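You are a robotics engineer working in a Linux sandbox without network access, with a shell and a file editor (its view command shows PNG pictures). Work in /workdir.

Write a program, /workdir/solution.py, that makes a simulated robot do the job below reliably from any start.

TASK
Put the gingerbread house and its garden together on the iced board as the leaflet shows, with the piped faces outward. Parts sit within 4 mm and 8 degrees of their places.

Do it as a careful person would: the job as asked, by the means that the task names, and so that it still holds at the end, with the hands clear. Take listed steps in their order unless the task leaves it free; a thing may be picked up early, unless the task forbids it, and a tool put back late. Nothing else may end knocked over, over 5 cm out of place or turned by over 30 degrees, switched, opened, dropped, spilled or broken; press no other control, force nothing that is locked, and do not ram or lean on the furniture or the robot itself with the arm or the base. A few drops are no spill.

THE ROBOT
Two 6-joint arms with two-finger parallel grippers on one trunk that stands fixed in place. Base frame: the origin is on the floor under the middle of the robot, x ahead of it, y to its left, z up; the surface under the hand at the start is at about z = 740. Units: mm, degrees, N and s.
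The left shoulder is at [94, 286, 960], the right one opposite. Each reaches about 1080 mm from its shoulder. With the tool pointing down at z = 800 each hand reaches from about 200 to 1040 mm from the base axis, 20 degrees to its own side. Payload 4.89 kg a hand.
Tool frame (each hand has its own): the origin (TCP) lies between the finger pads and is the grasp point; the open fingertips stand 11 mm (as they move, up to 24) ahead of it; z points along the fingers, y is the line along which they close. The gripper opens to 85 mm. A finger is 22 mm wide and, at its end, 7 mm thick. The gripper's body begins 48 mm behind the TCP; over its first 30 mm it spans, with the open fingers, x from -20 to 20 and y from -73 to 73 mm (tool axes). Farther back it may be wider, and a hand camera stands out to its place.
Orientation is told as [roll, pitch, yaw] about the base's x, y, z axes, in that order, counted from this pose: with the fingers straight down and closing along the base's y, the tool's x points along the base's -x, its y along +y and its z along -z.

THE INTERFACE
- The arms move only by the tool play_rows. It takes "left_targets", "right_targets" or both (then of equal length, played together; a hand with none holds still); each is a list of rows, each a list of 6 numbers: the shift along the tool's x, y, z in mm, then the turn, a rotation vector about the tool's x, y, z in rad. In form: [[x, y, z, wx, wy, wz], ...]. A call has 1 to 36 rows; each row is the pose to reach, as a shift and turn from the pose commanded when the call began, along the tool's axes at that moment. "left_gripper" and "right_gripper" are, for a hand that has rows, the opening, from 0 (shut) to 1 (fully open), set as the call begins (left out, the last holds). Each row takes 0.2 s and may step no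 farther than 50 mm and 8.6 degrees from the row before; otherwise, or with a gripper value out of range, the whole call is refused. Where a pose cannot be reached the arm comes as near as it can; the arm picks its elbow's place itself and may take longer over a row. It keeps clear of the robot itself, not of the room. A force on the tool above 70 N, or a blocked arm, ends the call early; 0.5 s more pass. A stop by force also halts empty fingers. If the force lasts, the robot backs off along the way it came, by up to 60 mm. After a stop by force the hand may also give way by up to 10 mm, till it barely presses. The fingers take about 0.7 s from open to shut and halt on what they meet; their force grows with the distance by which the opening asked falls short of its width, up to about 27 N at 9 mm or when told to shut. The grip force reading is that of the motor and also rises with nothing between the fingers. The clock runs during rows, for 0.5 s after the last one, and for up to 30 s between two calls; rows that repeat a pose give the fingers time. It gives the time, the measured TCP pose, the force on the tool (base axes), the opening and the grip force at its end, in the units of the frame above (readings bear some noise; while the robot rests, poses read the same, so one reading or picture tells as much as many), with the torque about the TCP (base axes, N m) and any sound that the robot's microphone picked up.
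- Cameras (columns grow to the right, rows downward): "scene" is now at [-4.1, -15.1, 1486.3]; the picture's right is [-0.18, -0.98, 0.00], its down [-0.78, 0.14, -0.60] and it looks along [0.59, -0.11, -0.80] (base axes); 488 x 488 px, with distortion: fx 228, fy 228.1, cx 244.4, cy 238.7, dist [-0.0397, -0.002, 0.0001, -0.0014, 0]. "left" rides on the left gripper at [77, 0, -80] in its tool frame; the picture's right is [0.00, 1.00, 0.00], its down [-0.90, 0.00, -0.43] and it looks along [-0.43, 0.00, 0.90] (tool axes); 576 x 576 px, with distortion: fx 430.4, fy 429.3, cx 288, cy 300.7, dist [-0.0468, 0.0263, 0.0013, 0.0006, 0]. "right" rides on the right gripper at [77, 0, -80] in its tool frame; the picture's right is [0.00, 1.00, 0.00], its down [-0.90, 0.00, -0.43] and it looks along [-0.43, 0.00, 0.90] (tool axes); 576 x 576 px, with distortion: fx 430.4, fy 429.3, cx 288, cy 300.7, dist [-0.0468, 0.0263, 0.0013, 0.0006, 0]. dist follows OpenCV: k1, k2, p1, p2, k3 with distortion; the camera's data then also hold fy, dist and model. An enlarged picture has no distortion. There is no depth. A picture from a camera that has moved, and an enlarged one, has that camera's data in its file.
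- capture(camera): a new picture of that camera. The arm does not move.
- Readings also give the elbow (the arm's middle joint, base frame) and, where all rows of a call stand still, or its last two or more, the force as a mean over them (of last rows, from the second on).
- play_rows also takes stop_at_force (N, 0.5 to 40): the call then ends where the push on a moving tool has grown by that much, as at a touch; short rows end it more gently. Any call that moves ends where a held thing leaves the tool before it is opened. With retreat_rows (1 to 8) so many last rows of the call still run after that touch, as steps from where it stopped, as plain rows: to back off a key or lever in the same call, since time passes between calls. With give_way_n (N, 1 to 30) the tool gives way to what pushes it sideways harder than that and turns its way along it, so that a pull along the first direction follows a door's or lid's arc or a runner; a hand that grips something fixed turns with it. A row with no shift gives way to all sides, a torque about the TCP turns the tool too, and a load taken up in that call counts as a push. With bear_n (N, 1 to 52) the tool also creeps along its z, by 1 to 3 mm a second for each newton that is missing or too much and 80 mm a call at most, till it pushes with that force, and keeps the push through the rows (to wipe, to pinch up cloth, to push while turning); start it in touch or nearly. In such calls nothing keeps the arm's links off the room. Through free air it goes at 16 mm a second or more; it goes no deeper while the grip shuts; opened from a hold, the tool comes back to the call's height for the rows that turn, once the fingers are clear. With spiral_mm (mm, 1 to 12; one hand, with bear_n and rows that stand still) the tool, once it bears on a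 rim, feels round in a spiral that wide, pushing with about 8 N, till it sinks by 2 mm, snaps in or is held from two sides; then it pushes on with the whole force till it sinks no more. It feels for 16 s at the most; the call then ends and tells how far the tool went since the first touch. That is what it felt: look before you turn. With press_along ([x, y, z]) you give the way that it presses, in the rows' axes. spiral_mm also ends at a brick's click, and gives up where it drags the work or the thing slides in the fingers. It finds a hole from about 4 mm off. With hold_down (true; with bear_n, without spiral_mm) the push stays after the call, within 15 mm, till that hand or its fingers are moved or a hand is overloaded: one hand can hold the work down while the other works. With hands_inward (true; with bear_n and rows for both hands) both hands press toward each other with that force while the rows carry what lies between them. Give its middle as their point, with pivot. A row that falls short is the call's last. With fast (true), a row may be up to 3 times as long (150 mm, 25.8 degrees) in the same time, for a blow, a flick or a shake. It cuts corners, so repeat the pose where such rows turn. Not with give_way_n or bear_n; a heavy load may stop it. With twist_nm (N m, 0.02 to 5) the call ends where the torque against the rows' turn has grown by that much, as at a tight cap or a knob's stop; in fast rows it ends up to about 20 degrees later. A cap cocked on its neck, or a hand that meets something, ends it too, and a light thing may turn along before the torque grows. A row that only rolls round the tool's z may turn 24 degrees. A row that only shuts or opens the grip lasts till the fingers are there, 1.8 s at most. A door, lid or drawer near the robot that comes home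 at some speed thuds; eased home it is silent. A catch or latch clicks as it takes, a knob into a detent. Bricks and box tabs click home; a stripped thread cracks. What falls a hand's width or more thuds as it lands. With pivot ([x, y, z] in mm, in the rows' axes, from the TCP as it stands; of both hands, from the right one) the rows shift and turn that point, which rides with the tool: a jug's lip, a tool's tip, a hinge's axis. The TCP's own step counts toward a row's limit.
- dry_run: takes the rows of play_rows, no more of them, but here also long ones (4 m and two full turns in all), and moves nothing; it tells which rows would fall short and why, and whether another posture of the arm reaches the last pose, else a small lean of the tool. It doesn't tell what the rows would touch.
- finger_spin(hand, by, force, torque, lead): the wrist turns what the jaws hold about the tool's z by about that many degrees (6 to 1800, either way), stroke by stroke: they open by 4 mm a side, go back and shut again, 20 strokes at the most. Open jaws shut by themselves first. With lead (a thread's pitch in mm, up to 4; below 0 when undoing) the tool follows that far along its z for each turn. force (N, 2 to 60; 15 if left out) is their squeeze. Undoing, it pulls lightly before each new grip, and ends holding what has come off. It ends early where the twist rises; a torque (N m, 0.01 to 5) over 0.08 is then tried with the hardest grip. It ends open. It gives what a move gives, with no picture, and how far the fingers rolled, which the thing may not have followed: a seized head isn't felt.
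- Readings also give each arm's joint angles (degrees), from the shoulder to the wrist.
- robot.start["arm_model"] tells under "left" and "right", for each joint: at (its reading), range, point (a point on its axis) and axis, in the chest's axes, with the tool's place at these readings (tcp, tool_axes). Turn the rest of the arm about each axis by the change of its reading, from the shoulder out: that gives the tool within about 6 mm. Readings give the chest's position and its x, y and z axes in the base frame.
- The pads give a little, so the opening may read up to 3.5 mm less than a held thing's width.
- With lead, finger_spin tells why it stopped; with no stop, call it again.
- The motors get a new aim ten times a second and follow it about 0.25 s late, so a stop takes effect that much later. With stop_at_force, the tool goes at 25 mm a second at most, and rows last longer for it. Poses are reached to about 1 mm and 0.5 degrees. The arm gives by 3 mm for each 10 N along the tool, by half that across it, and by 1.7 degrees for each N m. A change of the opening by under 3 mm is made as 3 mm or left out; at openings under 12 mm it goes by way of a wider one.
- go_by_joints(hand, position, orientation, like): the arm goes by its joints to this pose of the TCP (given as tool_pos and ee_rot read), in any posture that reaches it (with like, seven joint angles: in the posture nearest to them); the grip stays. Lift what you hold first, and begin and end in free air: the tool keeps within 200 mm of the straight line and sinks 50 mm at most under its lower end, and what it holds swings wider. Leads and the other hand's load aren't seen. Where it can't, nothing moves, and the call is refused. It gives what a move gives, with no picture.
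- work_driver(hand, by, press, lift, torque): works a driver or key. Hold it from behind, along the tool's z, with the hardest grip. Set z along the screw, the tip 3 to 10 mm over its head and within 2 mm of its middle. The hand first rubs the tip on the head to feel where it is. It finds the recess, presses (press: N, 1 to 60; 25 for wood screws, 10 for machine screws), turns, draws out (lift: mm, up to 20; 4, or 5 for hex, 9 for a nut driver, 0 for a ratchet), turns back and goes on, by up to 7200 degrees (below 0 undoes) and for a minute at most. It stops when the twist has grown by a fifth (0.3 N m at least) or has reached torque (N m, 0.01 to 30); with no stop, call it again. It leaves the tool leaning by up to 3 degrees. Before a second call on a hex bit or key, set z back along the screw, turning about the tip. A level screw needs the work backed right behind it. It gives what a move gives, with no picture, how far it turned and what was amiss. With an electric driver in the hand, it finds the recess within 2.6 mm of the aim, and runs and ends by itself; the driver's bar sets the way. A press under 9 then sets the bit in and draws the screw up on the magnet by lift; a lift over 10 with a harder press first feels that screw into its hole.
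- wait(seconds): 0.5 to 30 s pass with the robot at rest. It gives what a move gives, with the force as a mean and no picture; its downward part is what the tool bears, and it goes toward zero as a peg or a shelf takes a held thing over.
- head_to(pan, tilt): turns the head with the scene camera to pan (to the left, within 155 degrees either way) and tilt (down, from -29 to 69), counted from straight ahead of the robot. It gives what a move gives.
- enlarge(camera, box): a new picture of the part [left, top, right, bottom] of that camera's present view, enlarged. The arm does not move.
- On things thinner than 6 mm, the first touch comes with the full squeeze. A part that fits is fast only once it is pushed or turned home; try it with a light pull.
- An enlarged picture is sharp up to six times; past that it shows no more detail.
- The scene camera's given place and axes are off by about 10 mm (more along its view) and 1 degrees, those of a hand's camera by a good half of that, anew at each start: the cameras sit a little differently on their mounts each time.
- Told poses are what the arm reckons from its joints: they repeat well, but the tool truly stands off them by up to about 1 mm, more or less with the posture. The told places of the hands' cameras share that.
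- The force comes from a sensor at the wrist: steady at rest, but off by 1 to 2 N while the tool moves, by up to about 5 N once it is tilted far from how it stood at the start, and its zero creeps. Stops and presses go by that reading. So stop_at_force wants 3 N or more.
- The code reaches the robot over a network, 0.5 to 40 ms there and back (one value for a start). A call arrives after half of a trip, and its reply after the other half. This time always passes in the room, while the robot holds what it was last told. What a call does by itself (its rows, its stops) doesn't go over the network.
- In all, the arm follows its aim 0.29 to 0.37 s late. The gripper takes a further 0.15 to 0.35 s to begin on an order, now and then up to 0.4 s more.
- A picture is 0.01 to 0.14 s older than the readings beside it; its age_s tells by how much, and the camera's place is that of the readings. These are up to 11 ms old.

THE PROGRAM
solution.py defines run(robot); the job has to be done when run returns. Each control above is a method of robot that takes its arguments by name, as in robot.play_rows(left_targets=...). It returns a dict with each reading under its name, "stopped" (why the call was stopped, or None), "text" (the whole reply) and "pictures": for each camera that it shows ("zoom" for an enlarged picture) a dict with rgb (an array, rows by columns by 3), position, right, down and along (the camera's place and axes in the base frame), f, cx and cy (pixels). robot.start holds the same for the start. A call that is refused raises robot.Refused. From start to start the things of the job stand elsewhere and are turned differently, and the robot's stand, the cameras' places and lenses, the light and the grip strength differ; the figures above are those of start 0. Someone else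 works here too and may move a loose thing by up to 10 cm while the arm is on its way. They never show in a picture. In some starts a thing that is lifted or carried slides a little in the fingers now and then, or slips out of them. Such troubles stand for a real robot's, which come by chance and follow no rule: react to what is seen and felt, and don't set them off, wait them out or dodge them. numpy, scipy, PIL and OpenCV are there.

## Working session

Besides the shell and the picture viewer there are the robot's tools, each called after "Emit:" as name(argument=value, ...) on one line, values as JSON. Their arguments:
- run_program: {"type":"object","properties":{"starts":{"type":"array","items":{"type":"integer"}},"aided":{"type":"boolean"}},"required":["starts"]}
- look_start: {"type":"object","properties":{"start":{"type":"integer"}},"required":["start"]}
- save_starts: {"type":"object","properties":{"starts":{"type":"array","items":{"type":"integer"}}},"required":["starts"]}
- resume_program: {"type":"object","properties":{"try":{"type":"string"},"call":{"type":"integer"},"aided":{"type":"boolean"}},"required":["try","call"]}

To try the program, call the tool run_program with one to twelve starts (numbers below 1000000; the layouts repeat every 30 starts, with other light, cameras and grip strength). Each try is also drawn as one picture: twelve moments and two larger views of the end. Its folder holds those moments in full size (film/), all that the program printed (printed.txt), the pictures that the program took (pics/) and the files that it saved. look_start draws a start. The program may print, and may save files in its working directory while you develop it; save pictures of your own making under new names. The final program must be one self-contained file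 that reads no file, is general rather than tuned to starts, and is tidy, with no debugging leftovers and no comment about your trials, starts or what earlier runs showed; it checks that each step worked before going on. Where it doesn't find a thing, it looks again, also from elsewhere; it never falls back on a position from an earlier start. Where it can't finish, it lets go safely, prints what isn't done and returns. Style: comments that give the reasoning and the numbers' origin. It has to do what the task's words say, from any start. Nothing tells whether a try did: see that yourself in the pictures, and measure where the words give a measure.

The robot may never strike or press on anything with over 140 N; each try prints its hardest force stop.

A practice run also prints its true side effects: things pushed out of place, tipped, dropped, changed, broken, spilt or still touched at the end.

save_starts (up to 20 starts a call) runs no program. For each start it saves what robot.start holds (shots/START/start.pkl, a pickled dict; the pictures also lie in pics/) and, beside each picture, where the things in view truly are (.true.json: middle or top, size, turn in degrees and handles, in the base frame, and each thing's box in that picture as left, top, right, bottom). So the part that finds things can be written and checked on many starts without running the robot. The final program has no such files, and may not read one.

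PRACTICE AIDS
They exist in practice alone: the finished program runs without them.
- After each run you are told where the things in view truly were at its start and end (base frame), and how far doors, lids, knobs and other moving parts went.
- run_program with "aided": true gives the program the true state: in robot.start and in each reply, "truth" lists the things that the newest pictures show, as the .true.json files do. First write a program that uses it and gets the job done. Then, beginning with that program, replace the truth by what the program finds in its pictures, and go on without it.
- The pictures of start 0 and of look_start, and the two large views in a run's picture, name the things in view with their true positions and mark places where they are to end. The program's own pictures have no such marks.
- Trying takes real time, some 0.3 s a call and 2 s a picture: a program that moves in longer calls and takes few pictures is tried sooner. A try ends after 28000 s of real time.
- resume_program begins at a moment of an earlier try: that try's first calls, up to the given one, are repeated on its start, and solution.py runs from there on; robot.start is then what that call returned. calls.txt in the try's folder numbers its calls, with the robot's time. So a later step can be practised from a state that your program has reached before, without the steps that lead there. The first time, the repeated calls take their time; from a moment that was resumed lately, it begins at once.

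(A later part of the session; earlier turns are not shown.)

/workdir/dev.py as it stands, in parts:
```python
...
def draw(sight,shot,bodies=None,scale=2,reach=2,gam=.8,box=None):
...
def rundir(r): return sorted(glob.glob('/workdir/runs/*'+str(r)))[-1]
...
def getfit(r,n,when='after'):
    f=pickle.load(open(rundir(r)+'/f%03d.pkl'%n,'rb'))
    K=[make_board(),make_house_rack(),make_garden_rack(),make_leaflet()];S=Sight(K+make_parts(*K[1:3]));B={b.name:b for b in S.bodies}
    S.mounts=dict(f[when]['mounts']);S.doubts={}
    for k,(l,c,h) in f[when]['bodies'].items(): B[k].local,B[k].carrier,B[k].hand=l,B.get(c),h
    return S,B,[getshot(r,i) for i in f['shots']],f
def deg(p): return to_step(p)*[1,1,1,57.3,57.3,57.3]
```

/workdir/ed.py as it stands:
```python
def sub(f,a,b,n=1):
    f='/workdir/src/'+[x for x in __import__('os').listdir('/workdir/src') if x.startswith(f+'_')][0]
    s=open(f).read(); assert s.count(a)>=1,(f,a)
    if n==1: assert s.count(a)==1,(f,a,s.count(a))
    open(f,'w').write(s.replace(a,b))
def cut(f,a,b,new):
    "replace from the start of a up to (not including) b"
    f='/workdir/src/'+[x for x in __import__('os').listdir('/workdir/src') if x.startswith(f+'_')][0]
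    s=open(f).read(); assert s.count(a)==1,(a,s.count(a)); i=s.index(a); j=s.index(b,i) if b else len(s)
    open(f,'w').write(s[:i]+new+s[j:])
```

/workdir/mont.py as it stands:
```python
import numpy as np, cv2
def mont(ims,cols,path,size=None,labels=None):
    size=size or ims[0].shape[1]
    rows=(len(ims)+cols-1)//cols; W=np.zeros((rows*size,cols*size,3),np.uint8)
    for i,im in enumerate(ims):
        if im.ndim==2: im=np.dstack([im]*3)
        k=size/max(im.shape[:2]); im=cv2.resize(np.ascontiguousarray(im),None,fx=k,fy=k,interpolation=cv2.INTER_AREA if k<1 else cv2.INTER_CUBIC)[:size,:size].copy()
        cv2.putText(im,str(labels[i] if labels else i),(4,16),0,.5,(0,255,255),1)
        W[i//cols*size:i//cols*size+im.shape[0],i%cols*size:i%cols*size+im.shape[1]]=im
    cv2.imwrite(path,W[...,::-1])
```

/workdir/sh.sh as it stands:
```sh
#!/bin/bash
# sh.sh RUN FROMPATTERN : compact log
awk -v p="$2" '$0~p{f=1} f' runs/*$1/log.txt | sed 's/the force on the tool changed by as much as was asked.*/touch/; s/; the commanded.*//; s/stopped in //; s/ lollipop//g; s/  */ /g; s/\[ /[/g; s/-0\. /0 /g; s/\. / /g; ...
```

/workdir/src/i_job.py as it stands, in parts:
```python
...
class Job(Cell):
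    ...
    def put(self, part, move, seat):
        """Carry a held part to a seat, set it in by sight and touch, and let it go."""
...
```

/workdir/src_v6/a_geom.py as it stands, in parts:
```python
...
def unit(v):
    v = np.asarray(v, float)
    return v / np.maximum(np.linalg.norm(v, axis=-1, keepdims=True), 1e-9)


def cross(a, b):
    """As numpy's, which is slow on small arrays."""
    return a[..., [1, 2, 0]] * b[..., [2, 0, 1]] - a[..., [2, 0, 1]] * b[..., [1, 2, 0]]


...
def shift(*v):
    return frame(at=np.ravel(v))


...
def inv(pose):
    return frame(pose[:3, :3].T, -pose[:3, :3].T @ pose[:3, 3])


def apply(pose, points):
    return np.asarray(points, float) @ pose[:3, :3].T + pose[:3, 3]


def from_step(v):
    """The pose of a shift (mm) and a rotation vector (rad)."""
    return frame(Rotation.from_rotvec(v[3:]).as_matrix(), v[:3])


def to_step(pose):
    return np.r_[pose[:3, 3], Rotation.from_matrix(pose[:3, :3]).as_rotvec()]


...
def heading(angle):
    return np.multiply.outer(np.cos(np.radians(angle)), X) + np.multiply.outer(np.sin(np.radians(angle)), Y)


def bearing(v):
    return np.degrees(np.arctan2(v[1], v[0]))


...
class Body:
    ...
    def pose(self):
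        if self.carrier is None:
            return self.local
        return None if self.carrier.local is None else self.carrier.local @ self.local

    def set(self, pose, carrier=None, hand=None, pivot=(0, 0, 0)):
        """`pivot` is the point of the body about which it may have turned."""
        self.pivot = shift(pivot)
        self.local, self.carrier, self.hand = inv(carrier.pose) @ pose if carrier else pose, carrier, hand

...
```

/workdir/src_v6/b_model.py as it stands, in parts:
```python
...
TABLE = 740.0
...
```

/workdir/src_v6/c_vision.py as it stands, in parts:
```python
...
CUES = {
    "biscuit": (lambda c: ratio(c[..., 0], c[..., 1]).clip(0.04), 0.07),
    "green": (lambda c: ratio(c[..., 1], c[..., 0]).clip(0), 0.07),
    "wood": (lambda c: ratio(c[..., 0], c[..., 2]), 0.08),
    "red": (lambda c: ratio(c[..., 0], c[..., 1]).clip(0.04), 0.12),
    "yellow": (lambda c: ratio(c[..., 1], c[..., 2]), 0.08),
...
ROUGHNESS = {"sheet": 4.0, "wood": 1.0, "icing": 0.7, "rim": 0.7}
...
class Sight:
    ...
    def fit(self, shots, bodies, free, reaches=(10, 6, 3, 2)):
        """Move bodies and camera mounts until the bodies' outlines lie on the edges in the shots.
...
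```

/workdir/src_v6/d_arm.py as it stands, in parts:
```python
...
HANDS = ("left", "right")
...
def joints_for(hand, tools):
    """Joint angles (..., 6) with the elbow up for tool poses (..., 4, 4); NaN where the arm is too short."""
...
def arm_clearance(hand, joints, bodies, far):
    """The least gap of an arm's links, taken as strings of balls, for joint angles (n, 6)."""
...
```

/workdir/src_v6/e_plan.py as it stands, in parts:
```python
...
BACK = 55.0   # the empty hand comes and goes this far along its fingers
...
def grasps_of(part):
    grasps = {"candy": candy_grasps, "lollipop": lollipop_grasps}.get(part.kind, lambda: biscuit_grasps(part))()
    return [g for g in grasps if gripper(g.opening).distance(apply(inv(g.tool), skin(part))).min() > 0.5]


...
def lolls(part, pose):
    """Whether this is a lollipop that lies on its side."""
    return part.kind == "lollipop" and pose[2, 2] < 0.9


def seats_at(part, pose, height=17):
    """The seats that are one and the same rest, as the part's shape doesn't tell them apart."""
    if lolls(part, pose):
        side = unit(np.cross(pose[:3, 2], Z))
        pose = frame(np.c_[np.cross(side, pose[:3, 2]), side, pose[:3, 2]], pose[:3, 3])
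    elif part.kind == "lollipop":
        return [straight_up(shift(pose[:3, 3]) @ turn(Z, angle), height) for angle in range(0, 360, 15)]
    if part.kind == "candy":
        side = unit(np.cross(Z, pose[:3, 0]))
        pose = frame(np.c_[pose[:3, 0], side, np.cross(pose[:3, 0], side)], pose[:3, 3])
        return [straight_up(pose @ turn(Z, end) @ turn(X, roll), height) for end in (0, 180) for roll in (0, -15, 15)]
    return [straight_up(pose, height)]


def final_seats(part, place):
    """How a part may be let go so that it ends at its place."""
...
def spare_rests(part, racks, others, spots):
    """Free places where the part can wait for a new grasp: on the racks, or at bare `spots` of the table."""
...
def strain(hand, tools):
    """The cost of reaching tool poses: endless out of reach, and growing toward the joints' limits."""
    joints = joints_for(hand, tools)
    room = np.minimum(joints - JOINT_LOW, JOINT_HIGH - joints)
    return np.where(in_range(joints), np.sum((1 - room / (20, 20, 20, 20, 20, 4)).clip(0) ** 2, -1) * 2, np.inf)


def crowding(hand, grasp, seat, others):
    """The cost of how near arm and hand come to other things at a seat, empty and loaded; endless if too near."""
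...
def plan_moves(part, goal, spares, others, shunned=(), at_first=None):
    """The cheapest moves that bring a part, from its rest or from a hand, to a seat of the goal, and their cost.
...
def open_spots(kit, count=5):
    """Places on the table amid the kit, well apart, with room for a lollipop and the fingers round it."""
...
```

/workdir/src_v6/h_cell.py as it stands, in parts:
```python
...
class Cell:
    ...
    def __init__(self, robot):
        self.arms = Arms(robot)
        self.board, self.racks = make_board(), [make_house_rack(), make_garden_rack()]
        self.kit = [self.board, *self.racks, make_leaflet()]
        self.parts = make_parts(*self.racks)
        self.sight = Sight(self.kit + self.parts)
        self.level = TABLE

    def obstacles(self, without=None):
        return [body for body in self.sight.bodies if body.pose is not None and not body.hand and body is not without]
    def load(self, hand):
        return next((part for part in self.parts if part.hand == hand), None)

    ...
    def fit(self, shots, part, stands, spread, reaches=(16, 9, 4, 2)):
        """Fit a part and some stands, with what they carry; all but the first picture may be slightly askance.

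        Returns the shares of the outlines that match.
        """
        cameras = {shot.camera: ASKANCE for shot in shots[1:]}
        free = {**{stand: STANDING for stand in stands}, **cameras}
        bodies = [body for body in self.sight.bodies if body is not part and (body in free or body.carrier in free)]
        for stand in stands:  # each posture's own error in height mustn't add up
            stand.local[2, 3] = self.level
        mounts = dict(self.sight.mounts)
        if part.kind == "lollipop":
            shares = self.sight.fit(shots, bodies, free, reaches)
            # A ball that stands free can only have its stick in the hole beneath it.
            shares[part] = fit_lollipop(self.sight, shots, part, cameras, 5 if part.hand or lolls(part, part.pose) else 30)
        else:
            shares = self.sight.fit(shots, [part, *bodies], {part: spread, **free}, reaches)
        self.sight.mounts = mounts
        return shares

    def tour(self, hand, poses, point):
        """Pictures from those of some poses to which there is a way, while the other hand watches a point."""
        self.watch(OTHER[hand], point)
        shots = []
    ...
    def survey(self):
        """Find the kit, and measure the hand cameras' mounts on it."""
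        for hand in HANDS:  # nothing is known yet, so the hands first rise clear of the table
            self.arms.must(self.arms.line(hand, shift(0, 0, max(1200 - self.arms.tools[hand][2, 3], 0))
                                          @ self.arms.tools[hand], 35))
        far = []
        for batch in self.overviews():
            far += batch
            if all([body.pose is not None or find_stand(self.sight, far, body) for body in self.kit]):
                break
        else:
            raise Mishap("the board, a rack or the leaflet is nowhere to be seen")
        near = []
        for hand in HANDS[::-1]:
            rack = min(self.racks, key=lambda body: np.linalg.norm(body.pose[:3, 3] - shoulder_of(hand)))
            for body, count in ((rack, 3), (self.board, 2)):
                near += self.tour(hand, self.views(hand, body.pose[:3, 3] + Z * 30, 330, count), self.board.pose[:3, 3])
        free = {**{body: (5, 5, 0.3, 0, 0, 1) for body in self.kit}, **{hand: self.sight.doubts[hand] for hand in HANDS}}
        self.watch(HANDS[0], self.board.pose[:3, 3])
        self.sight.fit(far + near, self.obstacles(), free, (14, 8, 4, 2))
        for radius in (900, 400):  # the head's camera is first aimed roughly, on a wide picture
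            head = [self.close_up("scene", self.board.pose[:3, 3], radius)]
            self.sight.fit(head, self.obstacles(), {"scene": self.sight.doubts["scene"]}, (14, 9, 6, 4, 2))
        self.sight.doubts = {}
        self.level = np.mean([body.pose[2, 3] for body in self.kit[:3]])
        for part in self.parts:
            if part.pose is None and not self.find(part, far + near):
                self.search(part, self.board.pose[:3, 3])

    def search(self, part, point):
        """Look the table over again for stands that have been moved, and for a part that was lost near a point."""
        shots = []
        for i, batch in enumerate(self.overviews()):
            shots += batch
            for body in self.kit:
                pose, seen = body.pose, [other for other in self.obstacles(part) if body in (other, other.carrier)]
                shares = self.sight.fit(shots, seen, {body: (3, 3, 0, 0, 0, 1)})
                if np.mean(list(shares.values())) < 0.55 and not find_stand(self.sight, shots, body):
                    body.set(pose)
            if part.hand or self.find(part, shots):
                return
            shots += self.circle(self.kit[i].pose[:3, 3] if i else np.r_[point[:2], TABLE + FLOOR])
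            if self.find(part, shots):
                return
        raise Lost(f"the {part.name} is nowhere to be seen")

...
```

View /workdir/pics/a.png

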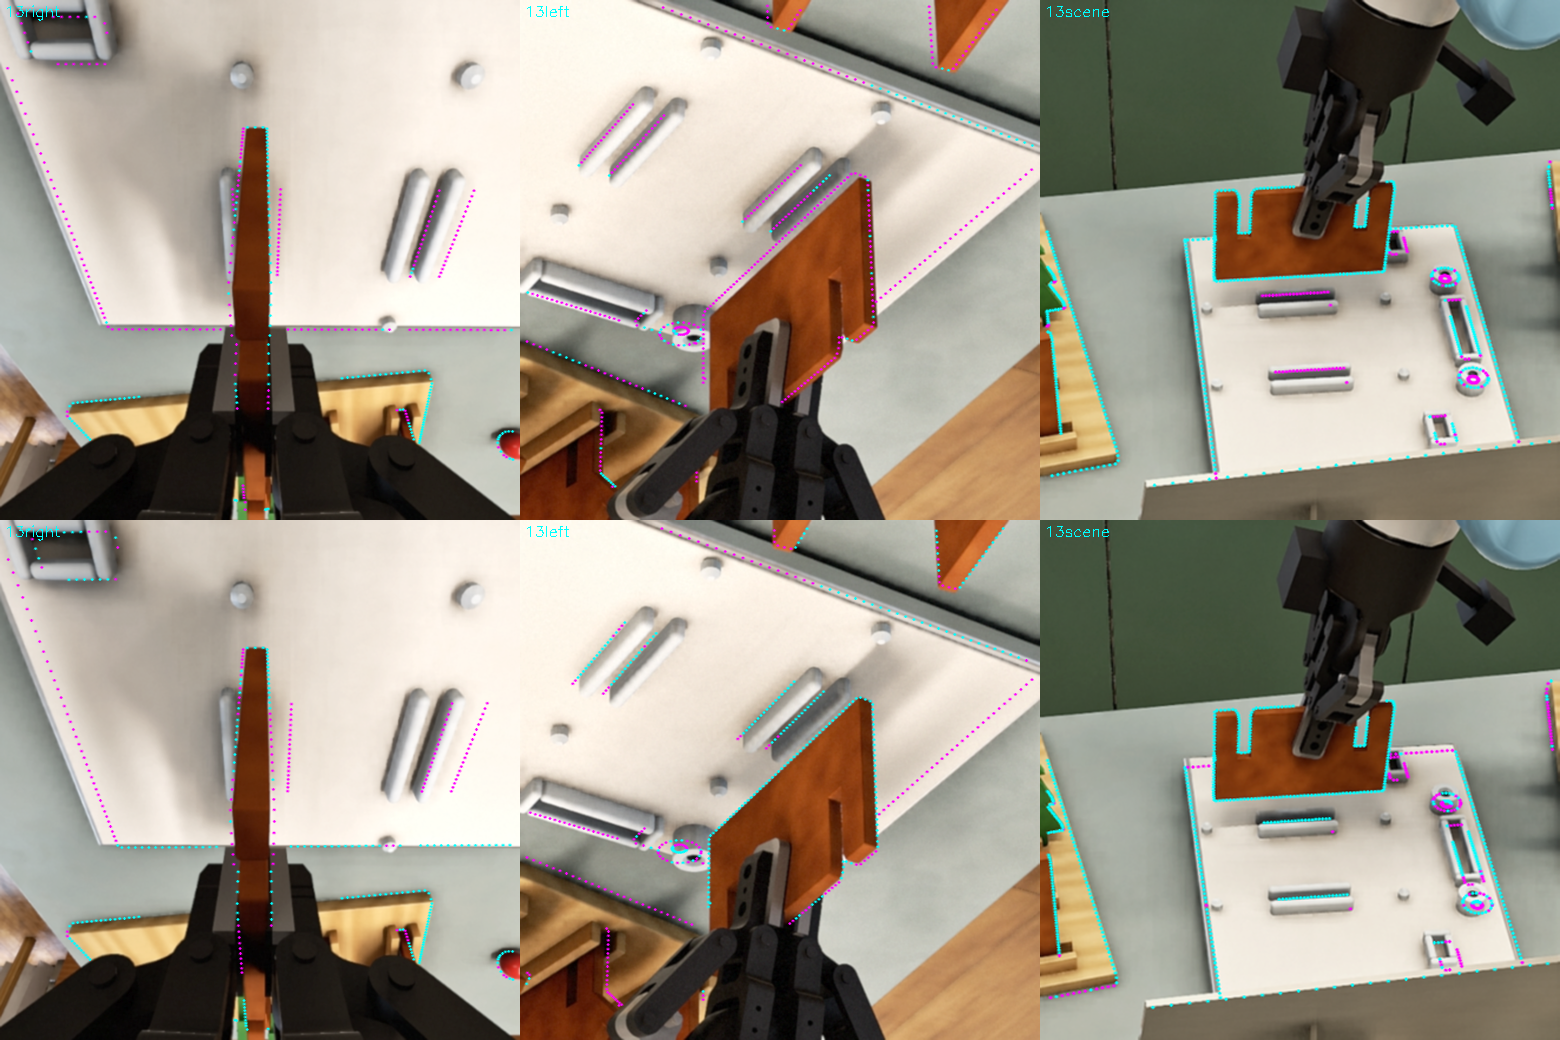

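```bash
cd /workdir && export OMP_NUM_THREADS=1 OPENBLAS_NUM_THREADS=1 && cat > tb.py <<'E'
# tb.py variant : board fit on the bare board vs truth
from dev import *
import copy
V=sys.argv[1]
if 'free' in V: del CUES['icing']
if 'sheet' in V: ROUGHNESS['sheet']=1.5
if 'nosh' in V: del CUES['sheet']
rng=np.random.default_rng(0);E=[];SP=[];SH=[]
for d in sorted(glob.glob('runs/033*')+glob.glob('runs/041*')):
    r=d[5:]
    T=[t for i in range(16) for t in (pickle.load(open(d+'/s%03d.pkl'%i,'rb'))['truth'] or []) if t['name'][:4]=='iced'][0]
    first=None;row=[];k=0
    for n in range(1,60):
        f=pickle.load(open(d+'/f%03d.pkl'%n,'rb'))
        if 'board' not in f['free']: continue
        if first is None: first=f['after']['bodies']['board'][0];continue
        if len(f['shots'])!=3 or f['bodies'][0][-4:]!='wall': continue
        k+=1
        if k not in (1,2,5): continue
        S,B,sh,f=getfit(r,n,'before');m=dict(S.mounts);st={b:b.local for b in S.bodies};res=[]
        for j in range(3):
            S.mounts=dict(m)
            for b in st: b.local=st[b]
            B['board'].local=first@shift(*(heading(120*j)[:2]*1.5),0)
            free={B.get(k_,k_):v for k_,v in f['free'].items()}
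            s=S.fit(sh,[B[x] for x in f['bodies']],free,f['reaches']);p=B['board'].pose
            res.append(((p[:3,3]-T['centre'])@p[:3,:3])[:2]);SH.append(s[B['board']])
        res=np.array(res);e=np.linalg.norm(res,axis=1);E+=list(e);SP.append(np.ptp(res,axis=0).max());row.append(''.join(str(min(int(v),9)) for v in e))
    print(r[9:],*row,end=' | ',flush=True)
print('\n',V,'err',np.percentile(E,[50,90,97,100]),'spread',np.percentile(SP,[50,90,97,100]),'share',np.percentile(SH,[0,10,50]))
E
(time python3 tb.py base; python3 tb.py sheet) > o1.txt 2>&1 & (python3 tb.py free; python3 tb.py free,sheet) > o2.txt 2>&1; wait; cat o1.txt o2.txt
```

```text
1 111 111 000 | 11 111 111 111 | 12 000 000 000 | 16 111 111 444 | 17 000 000 000 | 19 000 000 000 | 2 111 111 000 | 21 000 000 000 | 3 111 111 222 | 4 111 111 000 | 5 000 000 000 | 9 000 000 111 | 30 111 000 000 | 36 111 111 111 | 37 111 111 111 | 38 000 000 000 | 40 111 111 000 | 43 000 000 111 | 44 112 112 111 | 45 000 000 111 | 48 111 111 111 | 50 222 222 111 | 52 001 000 000 | 55 000 000 111 | 
 base err [1.04 1.86 2.32 4.26] spread [0.03 0.08 0.11 0.19] share [0.57 0.66 0.77]

real	1m29.647s
user	1m27.917s
sys	0m0.749s
1 111 111 000 | 11 221 211 111 | 12 000 000 000 | 16 000 111 223 | 17 000 000 000 | 19 000 000 000 | 2 111 000 000 | 21 000 000 000 | 3 111 111 111 | 4 111 111 000 | 5 000 000 000 | 9 000 000 111 | 30 111 111 000 | 36 111 111 111 | 37 111 111 111 | 38 111 000 111 | 40 111 111 000 | 43 111 000 111 | 44 222 222 222 | 45 000 000 111 | 48 111 001 111 | 50 222 222 111 | 52 111 000 000 | 55 000 000 111 | 
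 sheet err [1.09 1.95 2.54 3.7 ] spread [0.03 0.17 0.33 1.31] share [0.57 0.62 0.71]
1 111 111 000 | 11 111 111 011 | 12 000 000 000 | 16 111 111 333 | 17 000 000 000 | 19 000 000 000 | 2 111 111 000 | 21 000 000 000 | 3 111 111 222 | 4 111 111 000 | 5 000 000 000 | 9 000 000 111 | 30 111 000 000 | 36 111 111 111 | 37 111 111 111 | 38 000 000 000 | 40 111 111 000 | 43 000 000 111 | 44 111 111 111 | 45 000 000 111 | 48 111 111 111 | 50 222 222 111 | 52 000 000 000 | 55 000 000 111 | 
 free err [1.02 1.86 2.22 3.76] spread [0.03 0.26 0.6  2.85] share [0.57 0.76 0.86]
1 111 011 000 | 11 111 111 001 | 12 000 000 000 | 16 000 111 223 | 17 000 000 000 | 19 000 000 000 | 2 111 000 000 | 21 000 000 000 | 3 111 111 111 | 4 111 111 000 | 5 000 000 000 | 9 000 000 111 | 30 111 011 000 | 36 111 111 111 | 37 111 111 111 | 38 111 000 001 | 40 111 111 000 | 43 111 000 111 | 44 222 222 222 | 45 000 000 111 | 48 111 101 111 | 50 222 222 111 | 52 111 000 000 | 55 000 000 111 | 
 free,sheet err [1.02 1.86 2.45 3.28] spread [0.05 0.34 0.78 1.99] share [0.59 0.69 0.77]
```

```bash
cd /workdir && export OMP_NUM_THREADS=1 OPENBLAS_NUM_THREADS=1 && python3 - <<'E'
from dev import *
r='041_start43'
for n in range(1,16):
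    f=pickle.load(open(rundir(r)+'/f%03d.pkl'%n,'rb'))
    print(n,f['shots'][:3],list(f['free']),f['before']['bodies']['board'][0][:3,3],f['after']['bodies']['board'][0][:3,3],bearing(f['after']['bodies']['board'][0][:3,0]).round(2),deg(f['before']['mounts']['right']))
S,B,sh,f=getfit(r,13,'before');print(f['free'],f['reaches'])
s=S.fit(sh,[B[x] for x in f['bodies']],{B.get(k_,k_):v for k_,v in f['free'].items()},f['reaches']);print(B['board'].pose[:3,3],s.values())
print([t for i in range(16) for t in (pickle.load(open(rundir(r)+'/s%03d.pkl'%i,'rb'))['truth'] or []) if t['name'][:4]=='iced'][0])
E
```

```text
1 [0, 1, 2] ['board', 'house rack', 'garden rack', 'leaflet', 'left', 'right'] [ 795.71 -239.06  740.  ] [ 797.74 -237.24  738.99] -3.86 [ 5.36 -1.72  4.53 -0.06 -0.4  -0.49]
2 [16] ['scene'] [ 797.74 -237.24  738.99] [ 797.74 -237.24  738.99] -3.86 [ 2.22 -1.57  1.04 -0.21 -0.26 -0.04]
3 [17] ['scene'] [ 797.74 -237.24  738.99] [ 797.74 -237.24  738.99] -3.86 [ 2.22 -1.57  1.04 -0.21 -0.26 -0.04]
4 [0, 1, 2] ['red lollipop'] [ 797.74 -237.24  738.99] [ 797.74 -237.24  738.99] -3.86 [ 2.22 -1.57  1.04 -0.21 -0.26 -0.04]
5 [18, 19, 20] ['red lollipop'] [ 797.74 -237.24  738.99] [ 797.74 -237.24  738.99] -3.86 [ 2.22 -1.57  1.04 -0.21 -0.26 -0.04]
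6 [0, 1, 2] ['yellow lollipop'] [ 797.74 -237.24  738.99] [ 797.74 -237.24  738.99] -3.86 [ 2.22 -1.57  1.04 -0.21 -0.26 -0.04]
7 [21, 22, 23] ['yellow lollipop'] [ 797.74 -237.24  738.99] [ 797.74 -237.24  738.99] -3.86 [ 2.22 -1.57  1.04 -0.21 -0.26 -0.04]
8 [24, 25, 26] ['board', 'left', 'scene'] [ 797.74 -237.24  738.79] [ 792.2  -236.63  738.65] -3.71 [ 2.22 -1.57  1.04 -0.21 -0.26 -0.04]
9 [24, 25, 26] ['red lollipop'] [ 792.2  -236.63  738.65] [ 792.2  -236.63  738.65] -3.71 [ 2.22 -1.57  1.04 -0.21 -0.26 -0.04]
10 [27, 28, 29] ['garden rack', 'left', 'scene'] [ 792.2  -236.63  738.65] [ 792.2  -236.63  738.65] -3.71 [ 2.22 -1.57  1.04 -0.21 -0.26 -0.04]
11 [27, 28, 29] ['red lollipop'] [ 792.2  -236.63  738.65] [ 792.2  -236.63  738.65] -3.71 [ 2.22 -1.57  1.04 -0.21 -0.26 -0.04]
12 [30, 31, 32] ['right wall', 'house rack', 'left', 'scene'] [ 792.2  -236.63  738.65] [ 792.2  -236.63  738.65] -3.71 [ 2.22 -1.57  1.04 -0.21 -0.26 -0.04]
13 [33, 34, 35] ['right wall', 'board', 'left', 'scene'] [ 792.2  -236.63  738.79] [ 787.7  -238.9   738.31] -2.95 [ 2.22 -1.57  1.04 -0.21 -0.26 -0.04]
14 [36, 37, 38] ['right wall', 'board', 'left', 'scene'] [ 787.7  -238.9   738.79] [ 785.05 -237.65  738.69] -3.52 [ 2.22 -1.57  1.04 -0.21 -0.26 -0.04]
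15 [39, 40, 41] ['right wall', 'board', 'left', 'scene'] [ 785.05 -237.65  738.79] [ 783.73 -237.09  738.58] -3.78 [ 2.22 -1.57  1.04 -0.21 -0.26 -0.04]
{'right wall': (np.float64(1.9983370994039609), np.float64(0.7000012663755308), np.float64(1.999273820693475), np.float64(0.6012791543046455), np.float64(1.5999990258649763), np.float64(0.6005585994665578)), 'board': (3, 3, 0.5, 0, 0, 1), 'left': (0.7, 0.7, 0.7, 0.12, 0.12, 0.12), 'scene': (0.7, 0.7, 0.7, 0.12, 0.12, 0.12)} (16, 9, 4, 2)
[ 787.45 -238.84  738.4 ] dict_values([np.float64(0.8975609756097561), np.float64(0.5353846153846153)])
{'name': 'iced cake board', 'centre': [798.0, -238.0, 755.0], 'size': [260.0, 210.0, 30.0], 'yaw': -4.0, 'tilt': 0, 'foot_top_z': [740.0, 770.0]}
```

```bash
cd /workdir && export OMP_NUM_THREADS=1 OPENBLAS_NUM_THREADS=1 && python3 - <<'E'
from ed import *
sub('h','''        self.level = TABLE

''','''        self.level, self.homes = TABLE, {}

''')
sub('h','''        for stand in stands:  # each posture's own error in height mustn't add up
            stand.local[2, 3] = self.level
        mounts''','''        for stand in stands:  # the errors of single postures and of partial views mustn't add up
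            stand.set(self.homes[stand])
        mounts''')
sub('h','''        self.sight.mounts = mounts
        return shares
''','''        self.sight.mounts = mounts
        for stand in stands:  # but it may have been nudged
            step = to_step(inv(self.homes[stand]) @ stand.pose) * (1, 1, 0, 0, 0, 1)
            self.homes[stand] = self.homes[stand] @ from_step(step * 0.2 * (shares[stand] > 0.65))
        return shares
''')
sub('h','''        self.level = np.mean([body.pose[2, 3] for body in self.kit[:3]])
''','''        self.homes = {body: body.pose for body in self.kit}
''')
sub('h','''        self.level, self.homes = TABLE, {}
''','''        self.homes = {}
''')
sub('h','''                    body.set(pose)
            if part.hand or''','''                    body.set(pose)
                self.homes[body] = body.pose
            if part.hand or''')
E
grep -n "level" src/*.py | head -20; cat planf.py; ./sh.sh 041_start36 "survey" 200 | head -14;  tail -5 runs/041_start36/log.txt
```

```text
src/e_plan.py:107:        # It may come in level under the roofs' overhang, lean away from them, and drop the last few mm.
src/e_plan.py:178:        # With the fingers nearer to level than 25 degrees, the wrist would come too close to the table.
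src/e_plan.py:240:def raised(hand, joints, level):
src/e_plan.py:241:    """The arm swung up about its shoulder, keeping the tool's attitude, until the TCP is at a level."""
src/e_plan.py:244:    return steps[np.argmax(np.r_[skeleton(hand, steps[:-1])[0][:, 2, 3] >= level, True])]
src/e_plan.py:264:    def climb(pose, level):
src/e_plan.py:265:        """The way from a pose up to a level; it may be as tight as the pose itself is."""
src/e_plan.py:271:                leg = np.r_[[foot], between(hand, foot, knee), between(hand, knee, raised(hand, knee, level))]
src/e_plan.py:279:    for level in range(int(TABLE) + 200, int(TABLE) + 600, 40):
src/e_plan.py:280:        up, down = climb(start, level), climb(goal, level)
src/f_find.py:4:# To find a thing anywhere, the pictures are mapped onto level planes over all that the arms can reach.
src/f_find.py:11:    """The colours of a shot on the level plane at a height over the table, and where they are valid."""
from dev import *
def desc(p,m):
    t=m.put.pose@m.grasp.tool;t0=m.take.pose@m.grasp.tool
    return '%s%d/%d'%(m.hand[0].upper(),np.degrees(np.arccos(-t0[2,2].clip(-1,1))),np.degrees(np.arccos(-t[2,2].clip(-1,1))))+('T' if p.kind=='lollipop' and m.put.pose[2,3]<765 else '')+('s%.1f'%m.put.cost if m.put.cost else '')
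first,last=map(int,sys.argv[1:3])
for s in map(int,sys.argv[3:]):
    K,P=world(s);out=[];t0=time.time();spots=open_spots(K)
    for i,p in enumerate(P):
        if p.pose is None: out.append('-');continue
        if first<=i<=last:
            others=[b for b in K+P if b is not p and b.pose is not None];args=p,final_seats(p,K[0].pose@p.place),spare_rests(p,K[1:3],others,spots),others
            c,mv=plan_moves(*args);out.append('+'.join(desc(p,m) for m in mv)+'(%.0f)'%c)
        p.set(K[0].pose@p.place)
    print(s,K[0].pose[:2,3].round(),round(bearing(K[0].pose[:3,0])),'  '.join(out),'%.0fs'%(time.time()-t0),flush=True)
survey call 0
 f4 s0 red [0.1 -0.2 0.2 0.3 0.3 0 ] 0.97;
 f5 s18 red [0 0.1 0 1.7 0.6 0 ] 0.94;
 f6 s0 yellow [0 0 0.1 -0.2 -0.5 0 ] 0.93;
 f7 s21 yellow [0.1 0 0 1.9 -0.6 0 ] 0.94;
 red [1002.9 -3.3 749.3] 22.4; yellow [995.3 187 750.3] -25.3;
 survey took 238s
plan call 65 red 
 cost inf moves 0
plan call 65 red 
 cost inf moves 0
plan call 65 yellow 
 cost 7.5 moves 1
plan call 65 right wall 
   => off [-0.   0.1 -0.1 -0.   0.1  0.1] 0.04
plan call 468 red lollipop 
   cost inf moves 0
MISHAP call 468 the red lollipop can't be brought to its place
real 1149s
```

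```bash
cd /workdir && export OMP_NUM_THREADS=1 OPENBLAS_NUM_THREADS=1 && cat > t.py <<'E'
from dev import *
S,B,sh,f=getfit('041_start36',7);p=B['red lollipop'];others=[b for b in S.bodies if b is not p]
for b in S.bodies[:4]: print(b.name,b.pose[:3,3],bearing(b.pose[:3,0]))
seat=seats_at(p,p.pose)[0];print(p.pose)
G=grasps_of(p);print(len(G))
for hand in HANDS:
    n=0
    for g in G:
        at=seat.pose@g.tool
        ends=np.array([at,at@shift(0,0,-BACK),*(shift(v)@at for v in seat.way)])
        s=strain(hand,ends).max()
        if np.isfinite(s) and at[2,2]<-.42:
            c=crowding(hand,g,seat,others);n+=1
            if np.isfinite(c): print(hand,'tilt %d az %d'%(np.degrees(np.arccos(-at[2,2])),bearing(at[:3,2])),'%.1f %.1f %.1f'%(s,c,g.cost))
    print(hand,n)
ims=[draw(S,k,None,1.3) for k in sh];mont(ims,3,'pics/a.png',520,['']*3)
E
python3 t.py
```

```text
board [ 772.72 -176.31  738.6 ] 85.42315447477603
house rack [ 820.91 -417.18  738.36] 93.82625847306501
garden rack [815.89 147.23 739.04] 90.6150060607777
leaflet [496.61 -63.98 742.21] 78.74267918976817
[[   0.81    0.33   -0.48 1002.89]
 [   0.33    0.42    0.85   -3.3 ]
 [   0.48   -0.85    0.23  749.27]
 [   0.      0.      0.      1.  ]]
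748
left 60
right 36
```

View /workdir/pics/a.png

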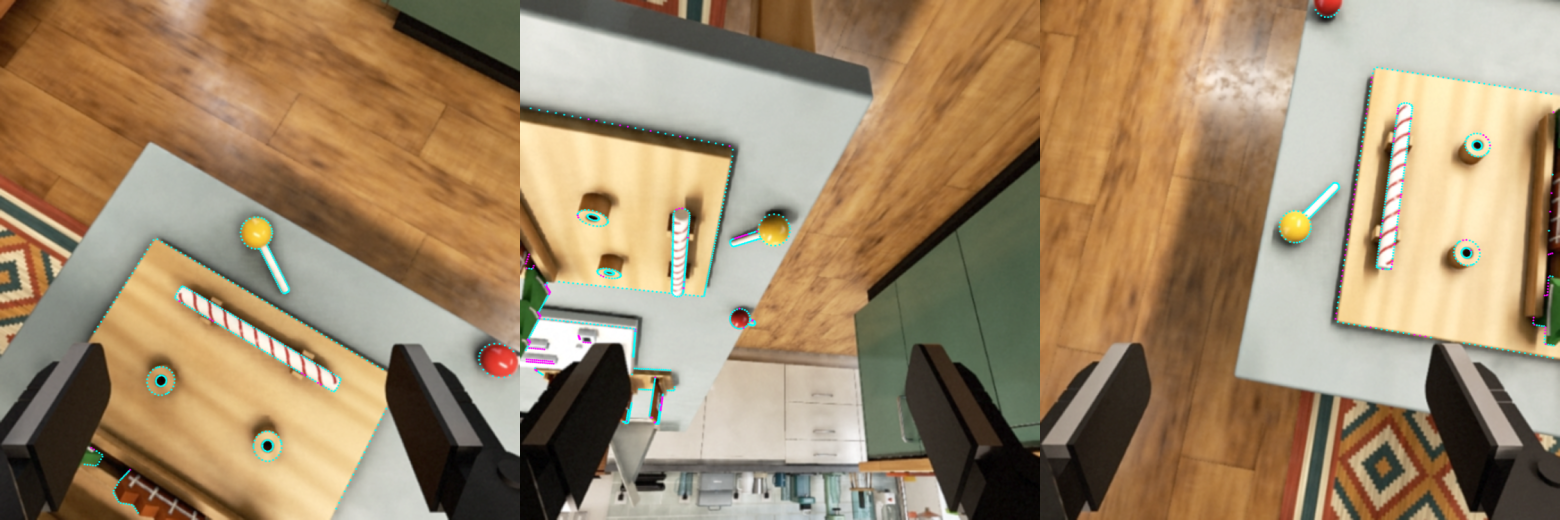

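```bash
cd /workdir && export OMP_NUM_THREADS=1 OPENBLAS_NUM_THREADS=1 && python3 - <<'E'
from ed import *
sub('e','''    if lolls(part, pose):
        side = unit(np.cross(pose[:3, 2], Z))''','''    pose = shift(0, 0, max(TABLE - apply(pose, part.corners)[:, 2].min(), 0)) @ pose  # if it was seen a little too low
    if lolls(part, pose):
        side = unit(np.cross(pose[:3, 2], Z))''')
E
python3 t.py | tail -5; ./sh.sh 041_start38 "plan call.*red lollipop" 170 | awk '/fence/{f=1} f' | grep -n "" | sed -n '12,75p'; cat te2.py
```

```text
748
left tilt 38 az -22 0.0 22.4 8.6
left tilt 38 az -22 0.0 22.4 7.1
left 60
right 36
12: f89 s177 fence [-0.7 0.1 0.2 0 0.2 -0.1] 0.80; board [0.1 0 0.3 0 0 0 ] 0.69;
13: f90 s180 fence [-0.1 0 -0.5 0.1 0.2 0.1] 0.79; board [-0.4 0.1 0.5 0 0 0 ] 0.68;
14: f91 s180 fence [0.7 0 -0.6 0.2 0.2 0.1] 0.77;
15: f92 s180 fence [-0.7 0 0.1 0.1 0 0.1] 0.80; board [0.1 0 0.5 0 0 0 ] 0.69;
16:check call 466 fence ('left', 'last', 'tilt 45/45')
17: f93 s183 fence [1 0.1 0 0.3 0 -0.1] 0.97; board [0 -0.3 0 0 0 0 ] 0.75;
18: => off [1 0.1 0 0.3 0 -0.1] 0.25
19:plan call 469 red 
20: cost 16.5 moves 2
21:take call 469 red ('left', 'spare', 'tilt 30/54')
22: f95 s186 red [0.1 0 0 0.1 0 0 ] 0.92;
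23: jaws 22.1 -> 22.4, 0.1 N
24: jaws 21.5 -> 22.0, 1.0 N
25: f97 s189 red [0 0 0.1 0 0.2 0 ] 0.91;
26:put call 487 red ('left', 'spare', 'tilt 30/54') seat
27: f99 s192 red [-0.2 0 0 0.3 -0.4 0 ] 0.93;
28: f101 s195 red [-0.1 0.1 0 -0.2 -0.2 0 ] 0.90;
29: STOP call 503 row 4 (left hand): touch
30: f103 s198 red [-0.1 0.1 0.1 -1.1 0.9 0 ] 0.86;
31: f105 s201 red [-0.1 0.1 -0.1 -1.3 0.8 0 ] 0.90;
32: STOP call 514 row 5 (left hand): touch
33: f107 s204 red [-0.1 0 0 0.1 0.2 0 ] 0.87;
34: f109 s207 red [-0.1 0.1 0 -1.7 -0.1 0 ] 0.88;
35: STOP call 525 row 4 (left hand): touch
36: f111 s210 red [0 0.1 0.1 1.2 -1.2 0 ] 0.80;
37: f113 s213 red [0 0.2 0.1 -0.5 -0.5 0 ] 0.88;
38: f115 s216 red [0 0 0 0 -1.7 0 ] 0.78;
39: f117 s219 red [0 0 0 -0.9 0.1 0 ] 0.69;
40: STOP call 547 row 5 (left hand): touch
41: f119 s222 red [0 0.2 0.2 -1.6 -0.2 0 ] 0.91;
42:MISHAP call 551 the red doesn't go into its seat
43:plan call 553 red 
44: cost 8.7 moves 2
45:put call 553 red ('left', 'spare', 'tilt 52/52') seat
46: f121 s225 red [-0.1 0 0 1.8 -0.6 0 ] 0.93;
47: f123 s228 red [0 0.1 0 1.8 -0.5 0 ] 0.93;
48: f125 s231 red [-0.1 0 0 -0.1 0 0 ] 0.89;
49:check call 574 red ('left', 'spare', 'tilt 52/52')
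50: f127 s234 red [0 0 0 -0.7 -0.1 0 ] 0.96;
51:plan call 577 red 
52: cost 1.0 moves 1
53:take call 579 red ('right', 'last', 'tilt 12/12')
54: f129 s237 red [0 -0.1 0 -2.6 -1.3 0 ] 0.70;
55: jaws 22.1 -> 22.8, 0.3 N
56: jaws 21.9 -> 22.0, 0.6 N
57: jaws 21.1 -> 22.0, 1.9 N
58: f131 s240 red [0.1 0.2 0.1 1.2 -1.1 0 ] 0.68;
59:put call 600 red ('right', 'last', 'tilt 12/12') seat
60: f133 s243 red [0 0 0 -1.2 -1.3 0 ] 0.92;
61: f135 s246 red [0 -0.1 -0.1 -1 -1.2 0 ] 0.91;
62: f137 s249 red [-0.1 0 0 0.7 1.1 0 ] 0.93;
63:check call 624 red ('right', 'last', 'tilt 12/12')
64: f139 s252 red [0 0 0 0.8 -0.3 0 ] 0.96;
65: => off [0.5 0.5 0 0.2 0.3 0 ] 0.09
66:plan call 629 yellow 
67: cost 12.1 moves 1
68:take call 631 yellow ('left', 'last', 'tilt 38/63')
69: f141 s255 yellow [0.1 0 0.1 -0.4 1.6 0 ] 0.92;
70: jaws 22.1 -> 22.8, 1.2 N
71: f143 s258 yellow [0.1 0.1 0 -1 0.5 0 ] 0.62;
72:put call 645 yellow ('left', 'last', 'tilt 38/63') seat
73: f145 s261 yellow [0 0.2 -0.1 -0.1 0.4 0 ] 0.94;
74: f147 s264 yellow [0 0 0 0.1 0.3 0 ] 0.93;
75: f149 s267 yellow [0 0 0 -0.1 -0.3 0 ] 0.93;
# te2.py RUN partname fits... : estimate vs truth
from dev import *
NAME={'right wall':'gingerbread wall','left wall':'gingerbread wall','right roof':'gingerbread roof','left roof':'gingerbread roof','tall tree':'tall tree biscuit','short tree':'short tree biscuit','fence':'gingerbread fence'}
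r,name=sys.argv[1:3]
for fn in map(int,sys.argv[3:]):
    S,B,sh,f=getfit(r,fn)
    p=B[name];k=sh[0]
    pose=(k.tools[p.hand]@p.pose if p.hand else p.pose)
    T=[]
    for n in f['shots']: T+=pickle.load(open(rundir(r)+'/s%03d.pkl'%n,'rb'))['truth'] or []
    c=apply(pose,p.middle)
    ts=[t for t in T if t['name']==NAME.get(name,name) and np.linalg.norm(np.array(t['centre'])-c)<60]
    print(fn,'est',c.round(1),'tilt %.1f'%np.degrees(np.arccos(pose[2,2])),'true',(ts[0]['centre'],ts[0].get('tilt'),ts[0].get('foot_top_z')) if ts else None, 'err in part',((c-ts[0]['centre'])@pose[:3,:3]).round(1) if ts else None,'board z %.1f'%B['board'].pose[2,3])
```

```bash
cd /workdir && export OMP_NUM_THREADS=1 OPENBLAS_NUM_THREADS=1 && cat > t.py <<'E'
from dev import *
S,B,sh,f=getfit('041_start36',7);p=B['red lollipop'];others=[b for b in S.bodies if b is not p]
seat=seats_at(p,p.pose)[0]
G=grasps_of(p)
for hand in HANDS:
    seen=set()
    for g in G:
        at=seat.pose@g.tool
        ends=np.array([at,at@shift(0,0,-BACK),*(shift(v)@at for v in seat.way)])
        s=strain(hand,ends).max()
        key=(round(np.degrees(np.arccos(-at[2,2]))),round(bearing(at[:3,2])))
        if np.isfinite(s) and at[2,2]<-.42 and key not in seen:
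            seen.add(key);c=crowding(hand,g,seat,others);j=joints_for(hand,ends[:2])
            a={b.name:arm_clearance(hand,j,[b],60) for b in others};k=min(a,key=a.get)
            print(hand,'tilt %d az %d'%key,'%.1f %.1f %.1f'%(s,c,g.cost),k,'%.1f'%a[k],j[0].round())
E
python3 t.py | head -60; python3 te2.py 041_start38 "red lollipop" 99 101 103 105 107 109 111 113 115 117 119 123 125 127
```

```text
left tilt 65 az -60 0.9 inf 4.6 board -14.1 [  6.  94.  18. 164.  43. -30.]
left tilt 53 az -60 0.1 inf 7.3 right roof -13.5 [  8.  87.  24. 150.  51. -38.]
left tilt 41 az -60 0.9 inf 10.4 leaflet -12.5 [ 10.  87.  15. 131.  60. -43.]
left tilt 31 az -28 0.4 inf 10.0 leaflet -7.9 [ 15.  83.  19. 132.  84. -39.]
left tilt 38 az -34 0.0 inf 11.0 leaflet 2.3 [ 14.  80.  30. 146.  78. -37.]
left tilt 43 az -60 0.4 inf 10.0 leaflet -9.5 [  9.  85.  19. 135.  58. -42.]
left tilt 51 az -60 0.0 inf 9.0 leaflet 0.2 [  8.  85.  26. 147.  52. -39.]
left tilt 31 az -12 0.7 inf 8.3 leaflet -8.3 [ 18.  85.  16. 132.  93. -25.]
left tilt 35 az -44 0.3 inf 7.9 leaflet -13.0 [ 12.  83.  21. 135.  72. -28.]
left tilt 38 az -18 0.0 inf 8.8 right roof 3.0 [ 17.  80.  30. 148.  89. -24.]
left tilt 43 az -44 0.0 inf 8.3 right roof -11.4 [ 11.  81.  31. 150.  68. -27.]
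left tilt 51 az -45 0.0 inf 8.0 right roof -21.7 [ 10.  81.  36. 162.  64. -24.]
left tilt 35 az -28 0.0 inf 6.3 leaflet -2.6 [ 15.  81.  26. 142.  82. -14.]
left tilt 39 az -2 0.1 inf 7.2 leaflet -1.7 [ 20.  83.  24. 145. 101. -10.]
left tilt 38 az -55 0.5 inf 11.4 leaflet -19.8 [ 10.  84.  18. 131.  65. -19.]
left tilt 43 az -29 0.0 inf 6.5 right roof -19.4 [ 14.  79.  35. 157.  80. -13.]
left tilt 51 az -29 0.0 inf 6.5 right roof -41.9 [ 14.  80.  40. 170.  78. -12.]
left tilt 31 az -44 1.6 inf 9.7 leaflet -9.8 [ 13.  87.  10. 124.  75.  -3.]
left tilt 36 az -12 0.1 inf 4.9 leaflet -0.8 [ 18.  82.  24. 142.  93.   1.]
left tilt 38 az -39 0.0 inf 10.0 leaflet -2.7 [ 13.  80.  28. 144.  74.  -3.]
left tilt 44 az -13 0.0 inf 5.1 right roof -21.7 [ 18.  80.  33. 157.  93.   0.]
left tilt 52 az -14 0.0 inf 5.2 right roof -41.7 [ 18.  81.  38. 170.  93.  -0.]
left tilt 31 az -27 0.5 inf 8.4 leaflet -8.8 [ 15.  83.  18. 132.  84.  12.]
left tilt 37 az 3 1.1 inf 4.1 leaflet 2.7 [ 20.  87.  13. 135. 104.  15.]
left tilt 38 az -23 0.0 22.4 8.6 right roof 4.2 [ 16.  80.  31. 148.  85.  11.]
left tilt 45 az 2 0.0 inf 4.3 right roof -9.2 [ 21.  84.  25. 151. 106.  13.]
left tilt 52 az 2 0.0 inf 4.7 right roof -31.2 [ 21.  85.  29. 164. 108.  11.]
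left tilt 38 az -50 0.1 inf 12.7 leaflet -12.2 [ 11.  82.  24. 137.  68. -52.]
right tilt 32 az 4 0.6 inf 6.7 leaflet -56.5 [ 18.  84.  17. 133.  98.  43.]
right tilt 39 az -2 0.1 inf 7.2 leaflet -52.3 [ 20.  83.  24. 144. 104.  41.]
right tilt 40 az 13 0.0 inf 6.1 leaflet -26.1 [ 17.  79.  32. 151.  92.  27.]
right tilt 44 az -13 1.0 inf 5.1 leaflet -55.5 [ 22.  89.  14. 141. 113.  30.]
right tilt 52 az -14 0.6 inf 5.2 leaflet -56.6 [ 23.  90.  18. 153. 118.  27.]
right tilt 37 az 3 0.1 inf 4.1 leaflet -52.7 [ 19.  83.  23. 141.  99.  17.]
right tilt 45 az 2 0.0 inf 4.3 leaflet -43.2 [ 19.  82.  31. 155. 102.  16.]
right tilt 52 az 2 0.0 inf 4.7 leaflet -52.1 [ 20.  83.  34. 168. 104.  15.]
right tilt 34 az 35 0.0 inf 6.9 leaflet -33.1 [ 14.  81.  25. 138.  78. -38.]
right tilt 40 az 63 1.4 inf 4.1 leaflet -47.0 [  9.  88.  12. 125.  59. -43.]
right tilt 41 az 38 0.0 inf 7.1 leaflet -21.8 [ 12.  79.  34. 151.  73. -35.]
right tilt 48 az 62 0.1 inf 4.3 leaflet -46.5 [  8.  85.  23. 140.  53. -40.]
right tilt 56 az 62 0.0 inf 4.7 leaflet -47.3 [  6.  86.  26. 152.  47. -36.]
right tilt 35 az 49 0.3 inf 5.9 leaflet -42.4 [ 11.  83.  21. 132.  70. -53.]
right tilt 42 az 53 0.0 inf 6.1 leaflet -36.2 [ 10.  81.  28. 142.  63. -50.]
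right tilt 43 az 68 1.5 inf 5.1 leaflet -44.8 [  8.  88.  11. 124.  54. -67.]
99 est [838.4  27.6 813.3] tilt 1.5 true ([836.0, 28.0, 814.0], 1, [784.0, 844.0]) err in part [-1.9 -1.4 -0.8] board z 738.8
101 est [838.2  29.2 795.5] tilt 0.4 true ([836.0, 30.0, 796.0], 1, [766.0, 826.0]) err in part [-2.2 -1.  -0.5] board z 738.8
103 est [837.6  30.4 793.8] tilt 0.8 true ([836.0, 31.0, 795.0], 1, [765.0, 825.0]) err in part [-1.6 -0.7 -1.1] board z 738.8
105 est [837.6  30.3 796.2] tilt 0.8 true ([836.0, 31.0, 797.0], 1, [767.0, 827.0]) err in part [-1.6 -0.7 -0.8] board z 738.8
107 est [838.6  30.2 793.9] tilt 1.3 true ([837.0, 31.0, 795.0], 1, [765.0, 825.0]) err in part [-1.7 -0.6 -1.1] board z 738.8
109 est [838.8  30.1 795.8] tilt 1.2 true ([837.0, 31.0, 797.0], 1, [767.0, 827.0]) err in part [-1.9 -0.6 -1.2] board z 738.8
111 est [837.4  30.3 793.8] tilt 1.0 true ([835.0, 30.0, 794.0], 1, [764.0, 824.0]) err in part [-1.5 -1.9 -0.2] board z 738.8
113 est [837.1  29.8 796.1] tilt 1.3 true ([835.0, 30.0, 797.0], 1, [767.0, 827.0]) err in part [-1.6 -1.3 -0.9] board z 738.8
115 est [840.   30.4 787.4] tilt 9.0 true ([836.0, 28.0, 788.0], 1, [758.0, 818.0]) err in part [-1.2 -4.4 -1.3] board z 738.8
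117 est [840.5  30.6 796.1] tilt 9.8 true ([836.0, 28.0, 796.0], 1, [766.0, 826.0]) err in part [-1.4 -5.  -0.8] board z 738.8
119 est [837.3  28.  794.2] tilt 12.7 true ([836.0, 28.0, 795.0], 12, [763.0, 827.0]) err in part [-0.9 -1.1 -0.6] board z 738.8
123 est [839.7 108.5 796. ] tilt 0.2 true ([838.0, 108.0, 797.0], 0, [767.0, 826.0]) err in part [-0.8 -1.6 -1. ] board z 738.8
125 est [840.3 109.  788.5] tilt 1.8 true ([839.0, 109.0, 789.0], 2, [759.0, 819.0]) err in part [-0.9 -0.9 -0.6] board z 738.8
127 est [839.9 105.8 779.4] tilt 5.8 true ([838.0, 106.0, 780.0], 6, [749.0, 811.0]) err in part [-1.5 -1.1 -0.7] board z 738.8
```

```bash
cd /workdir && export OMP_NUM_THREADS=1 OPENBLAS_NUM_THREADS=1 && cat > t.py <<'E'
from dev import *
S,B,sh,f=getfit('041_start36',7);p=B['red lollipop'];K=S.bodies[:4];P=S.bodies[4:]
for q in P[:10]: q.set(K[0].pose@q.place)
others=[b for b in S.bodies if b is not p]
c,mv=plan_moves(p,final_seats(p,K[0].pose@p.place),spare_rests(p,K[1:3],others,open_spots(K)),others)
print(c,[(m.hand,m.last,m.put.pose[:3,3]) for m in mv])
E
python3 t.py; (python3 planf.py 10 11 0 1 2 3 4 5 6 7 8 9 10 11 12 13 14 > o1.txt & python3 planf.py 10 11 15 16 17 18 19 20 21 22 23 24 25 26 27 28 29 > o2.txt; wait; cat o1.txt o2.txt)
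```

```text
31.026385260063357 [('left', np.False_, array([876.32, 107.88, 797.54])), ('right', np.True_, array([ 848.23, -235.52,  803.1 ]))]
0 [709. -69.] 101 L30/50(3)  L29/50(3) 1s
1 [ 815. -231.] 78 R23/51(9)  R30/51(5) 2s
2 [858. -97.] -2 L22/22T+R22/58(14)  R30/51(4) 6s
3 [743. -91.] 93 L38/48(11)  L38/43(10) 6s
4 [ 822. -251.] -82 R22/57(3)  R30/54(4) 1s
5 [ 685. -300.] -90 R37/55(6)  L58/34(4) 1s
6 [ 773. -176.] 85 L43/42+R29/29(26)  L38/55(6) 1s
7 [ 760. -107.] -176 L37/58(7)  L22/57(3) 1s
8 [ 765. -197.] 85 L30/54+R12/12(12)  L38/63(8) 3s
9 [ 834. -166.] -162 L9/58(4)  L30/30T+L30/50(20) 2s
10 [755. 112.] -129 R57/36(6)  L22/57(3) 1s
11 [ 786. -125.] 86 L54/48+R37/37(16)  L3/12T+R38/43(15) 8s
12 [775. -83.] 92 L31/51(7)  L49/48(10) 1s
13 [ 798. -238.] -4 R21/65(22)  R37/63(8) 1s
14 [ 750. -109.] 91 R12/12T+R54/29(18)  L45/36(3) 5s
15 [ 757. -214.] 86 L38/55+R12/12(13)  R22/57(7) 4s
16 [ 764. -181.] 92 L38/42+R12/12(11)  L7/22T+L38/43(15) 5s
17 [ 809. -134.] 88 L8/22T+R54/29(15)  L38/63(17) 7s
18 [ 688. -168.] 80 R38/42(3)  L40/63(10) 2s
19 [805. -95.] 5 R29/30T+R22/58(33)  L0/0T+R30/51(14) 5s
20 [ 785. -152.] 90 R30/30T+R54/37(17)  L45/34(4) 4s
21 [815. -54.] 89 L22/57+R29/29(19)  L40/34(3) 9s
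22 [ 811. -244.] -90 -  L22/22T+R46/36(19) 3s
23 [ 785. -214.] 78 R54/29(6)  R30/50(6) 1s
24 [ 794. -142.] 91 L22/22T+R54/37(20)  L22/22T+L38/48(15) 9s
25 [ 792. -185.] -95 L12/11T+L54/26(16)  L46/34(4) 3s
26 [ 751. -173.] 77 -  R27/54(3) 1s
27 [845. -64.] 26 R39/58(14)  L22/57+R34/34(13) 9s
28 [ 827. -270.] 86 R22/21T+R54/37(24)  L38/48+R12/12(13) 5s
29 [790. -90.] 87 R2/12T+R54/37(15)  L38/43(4) 9s
```

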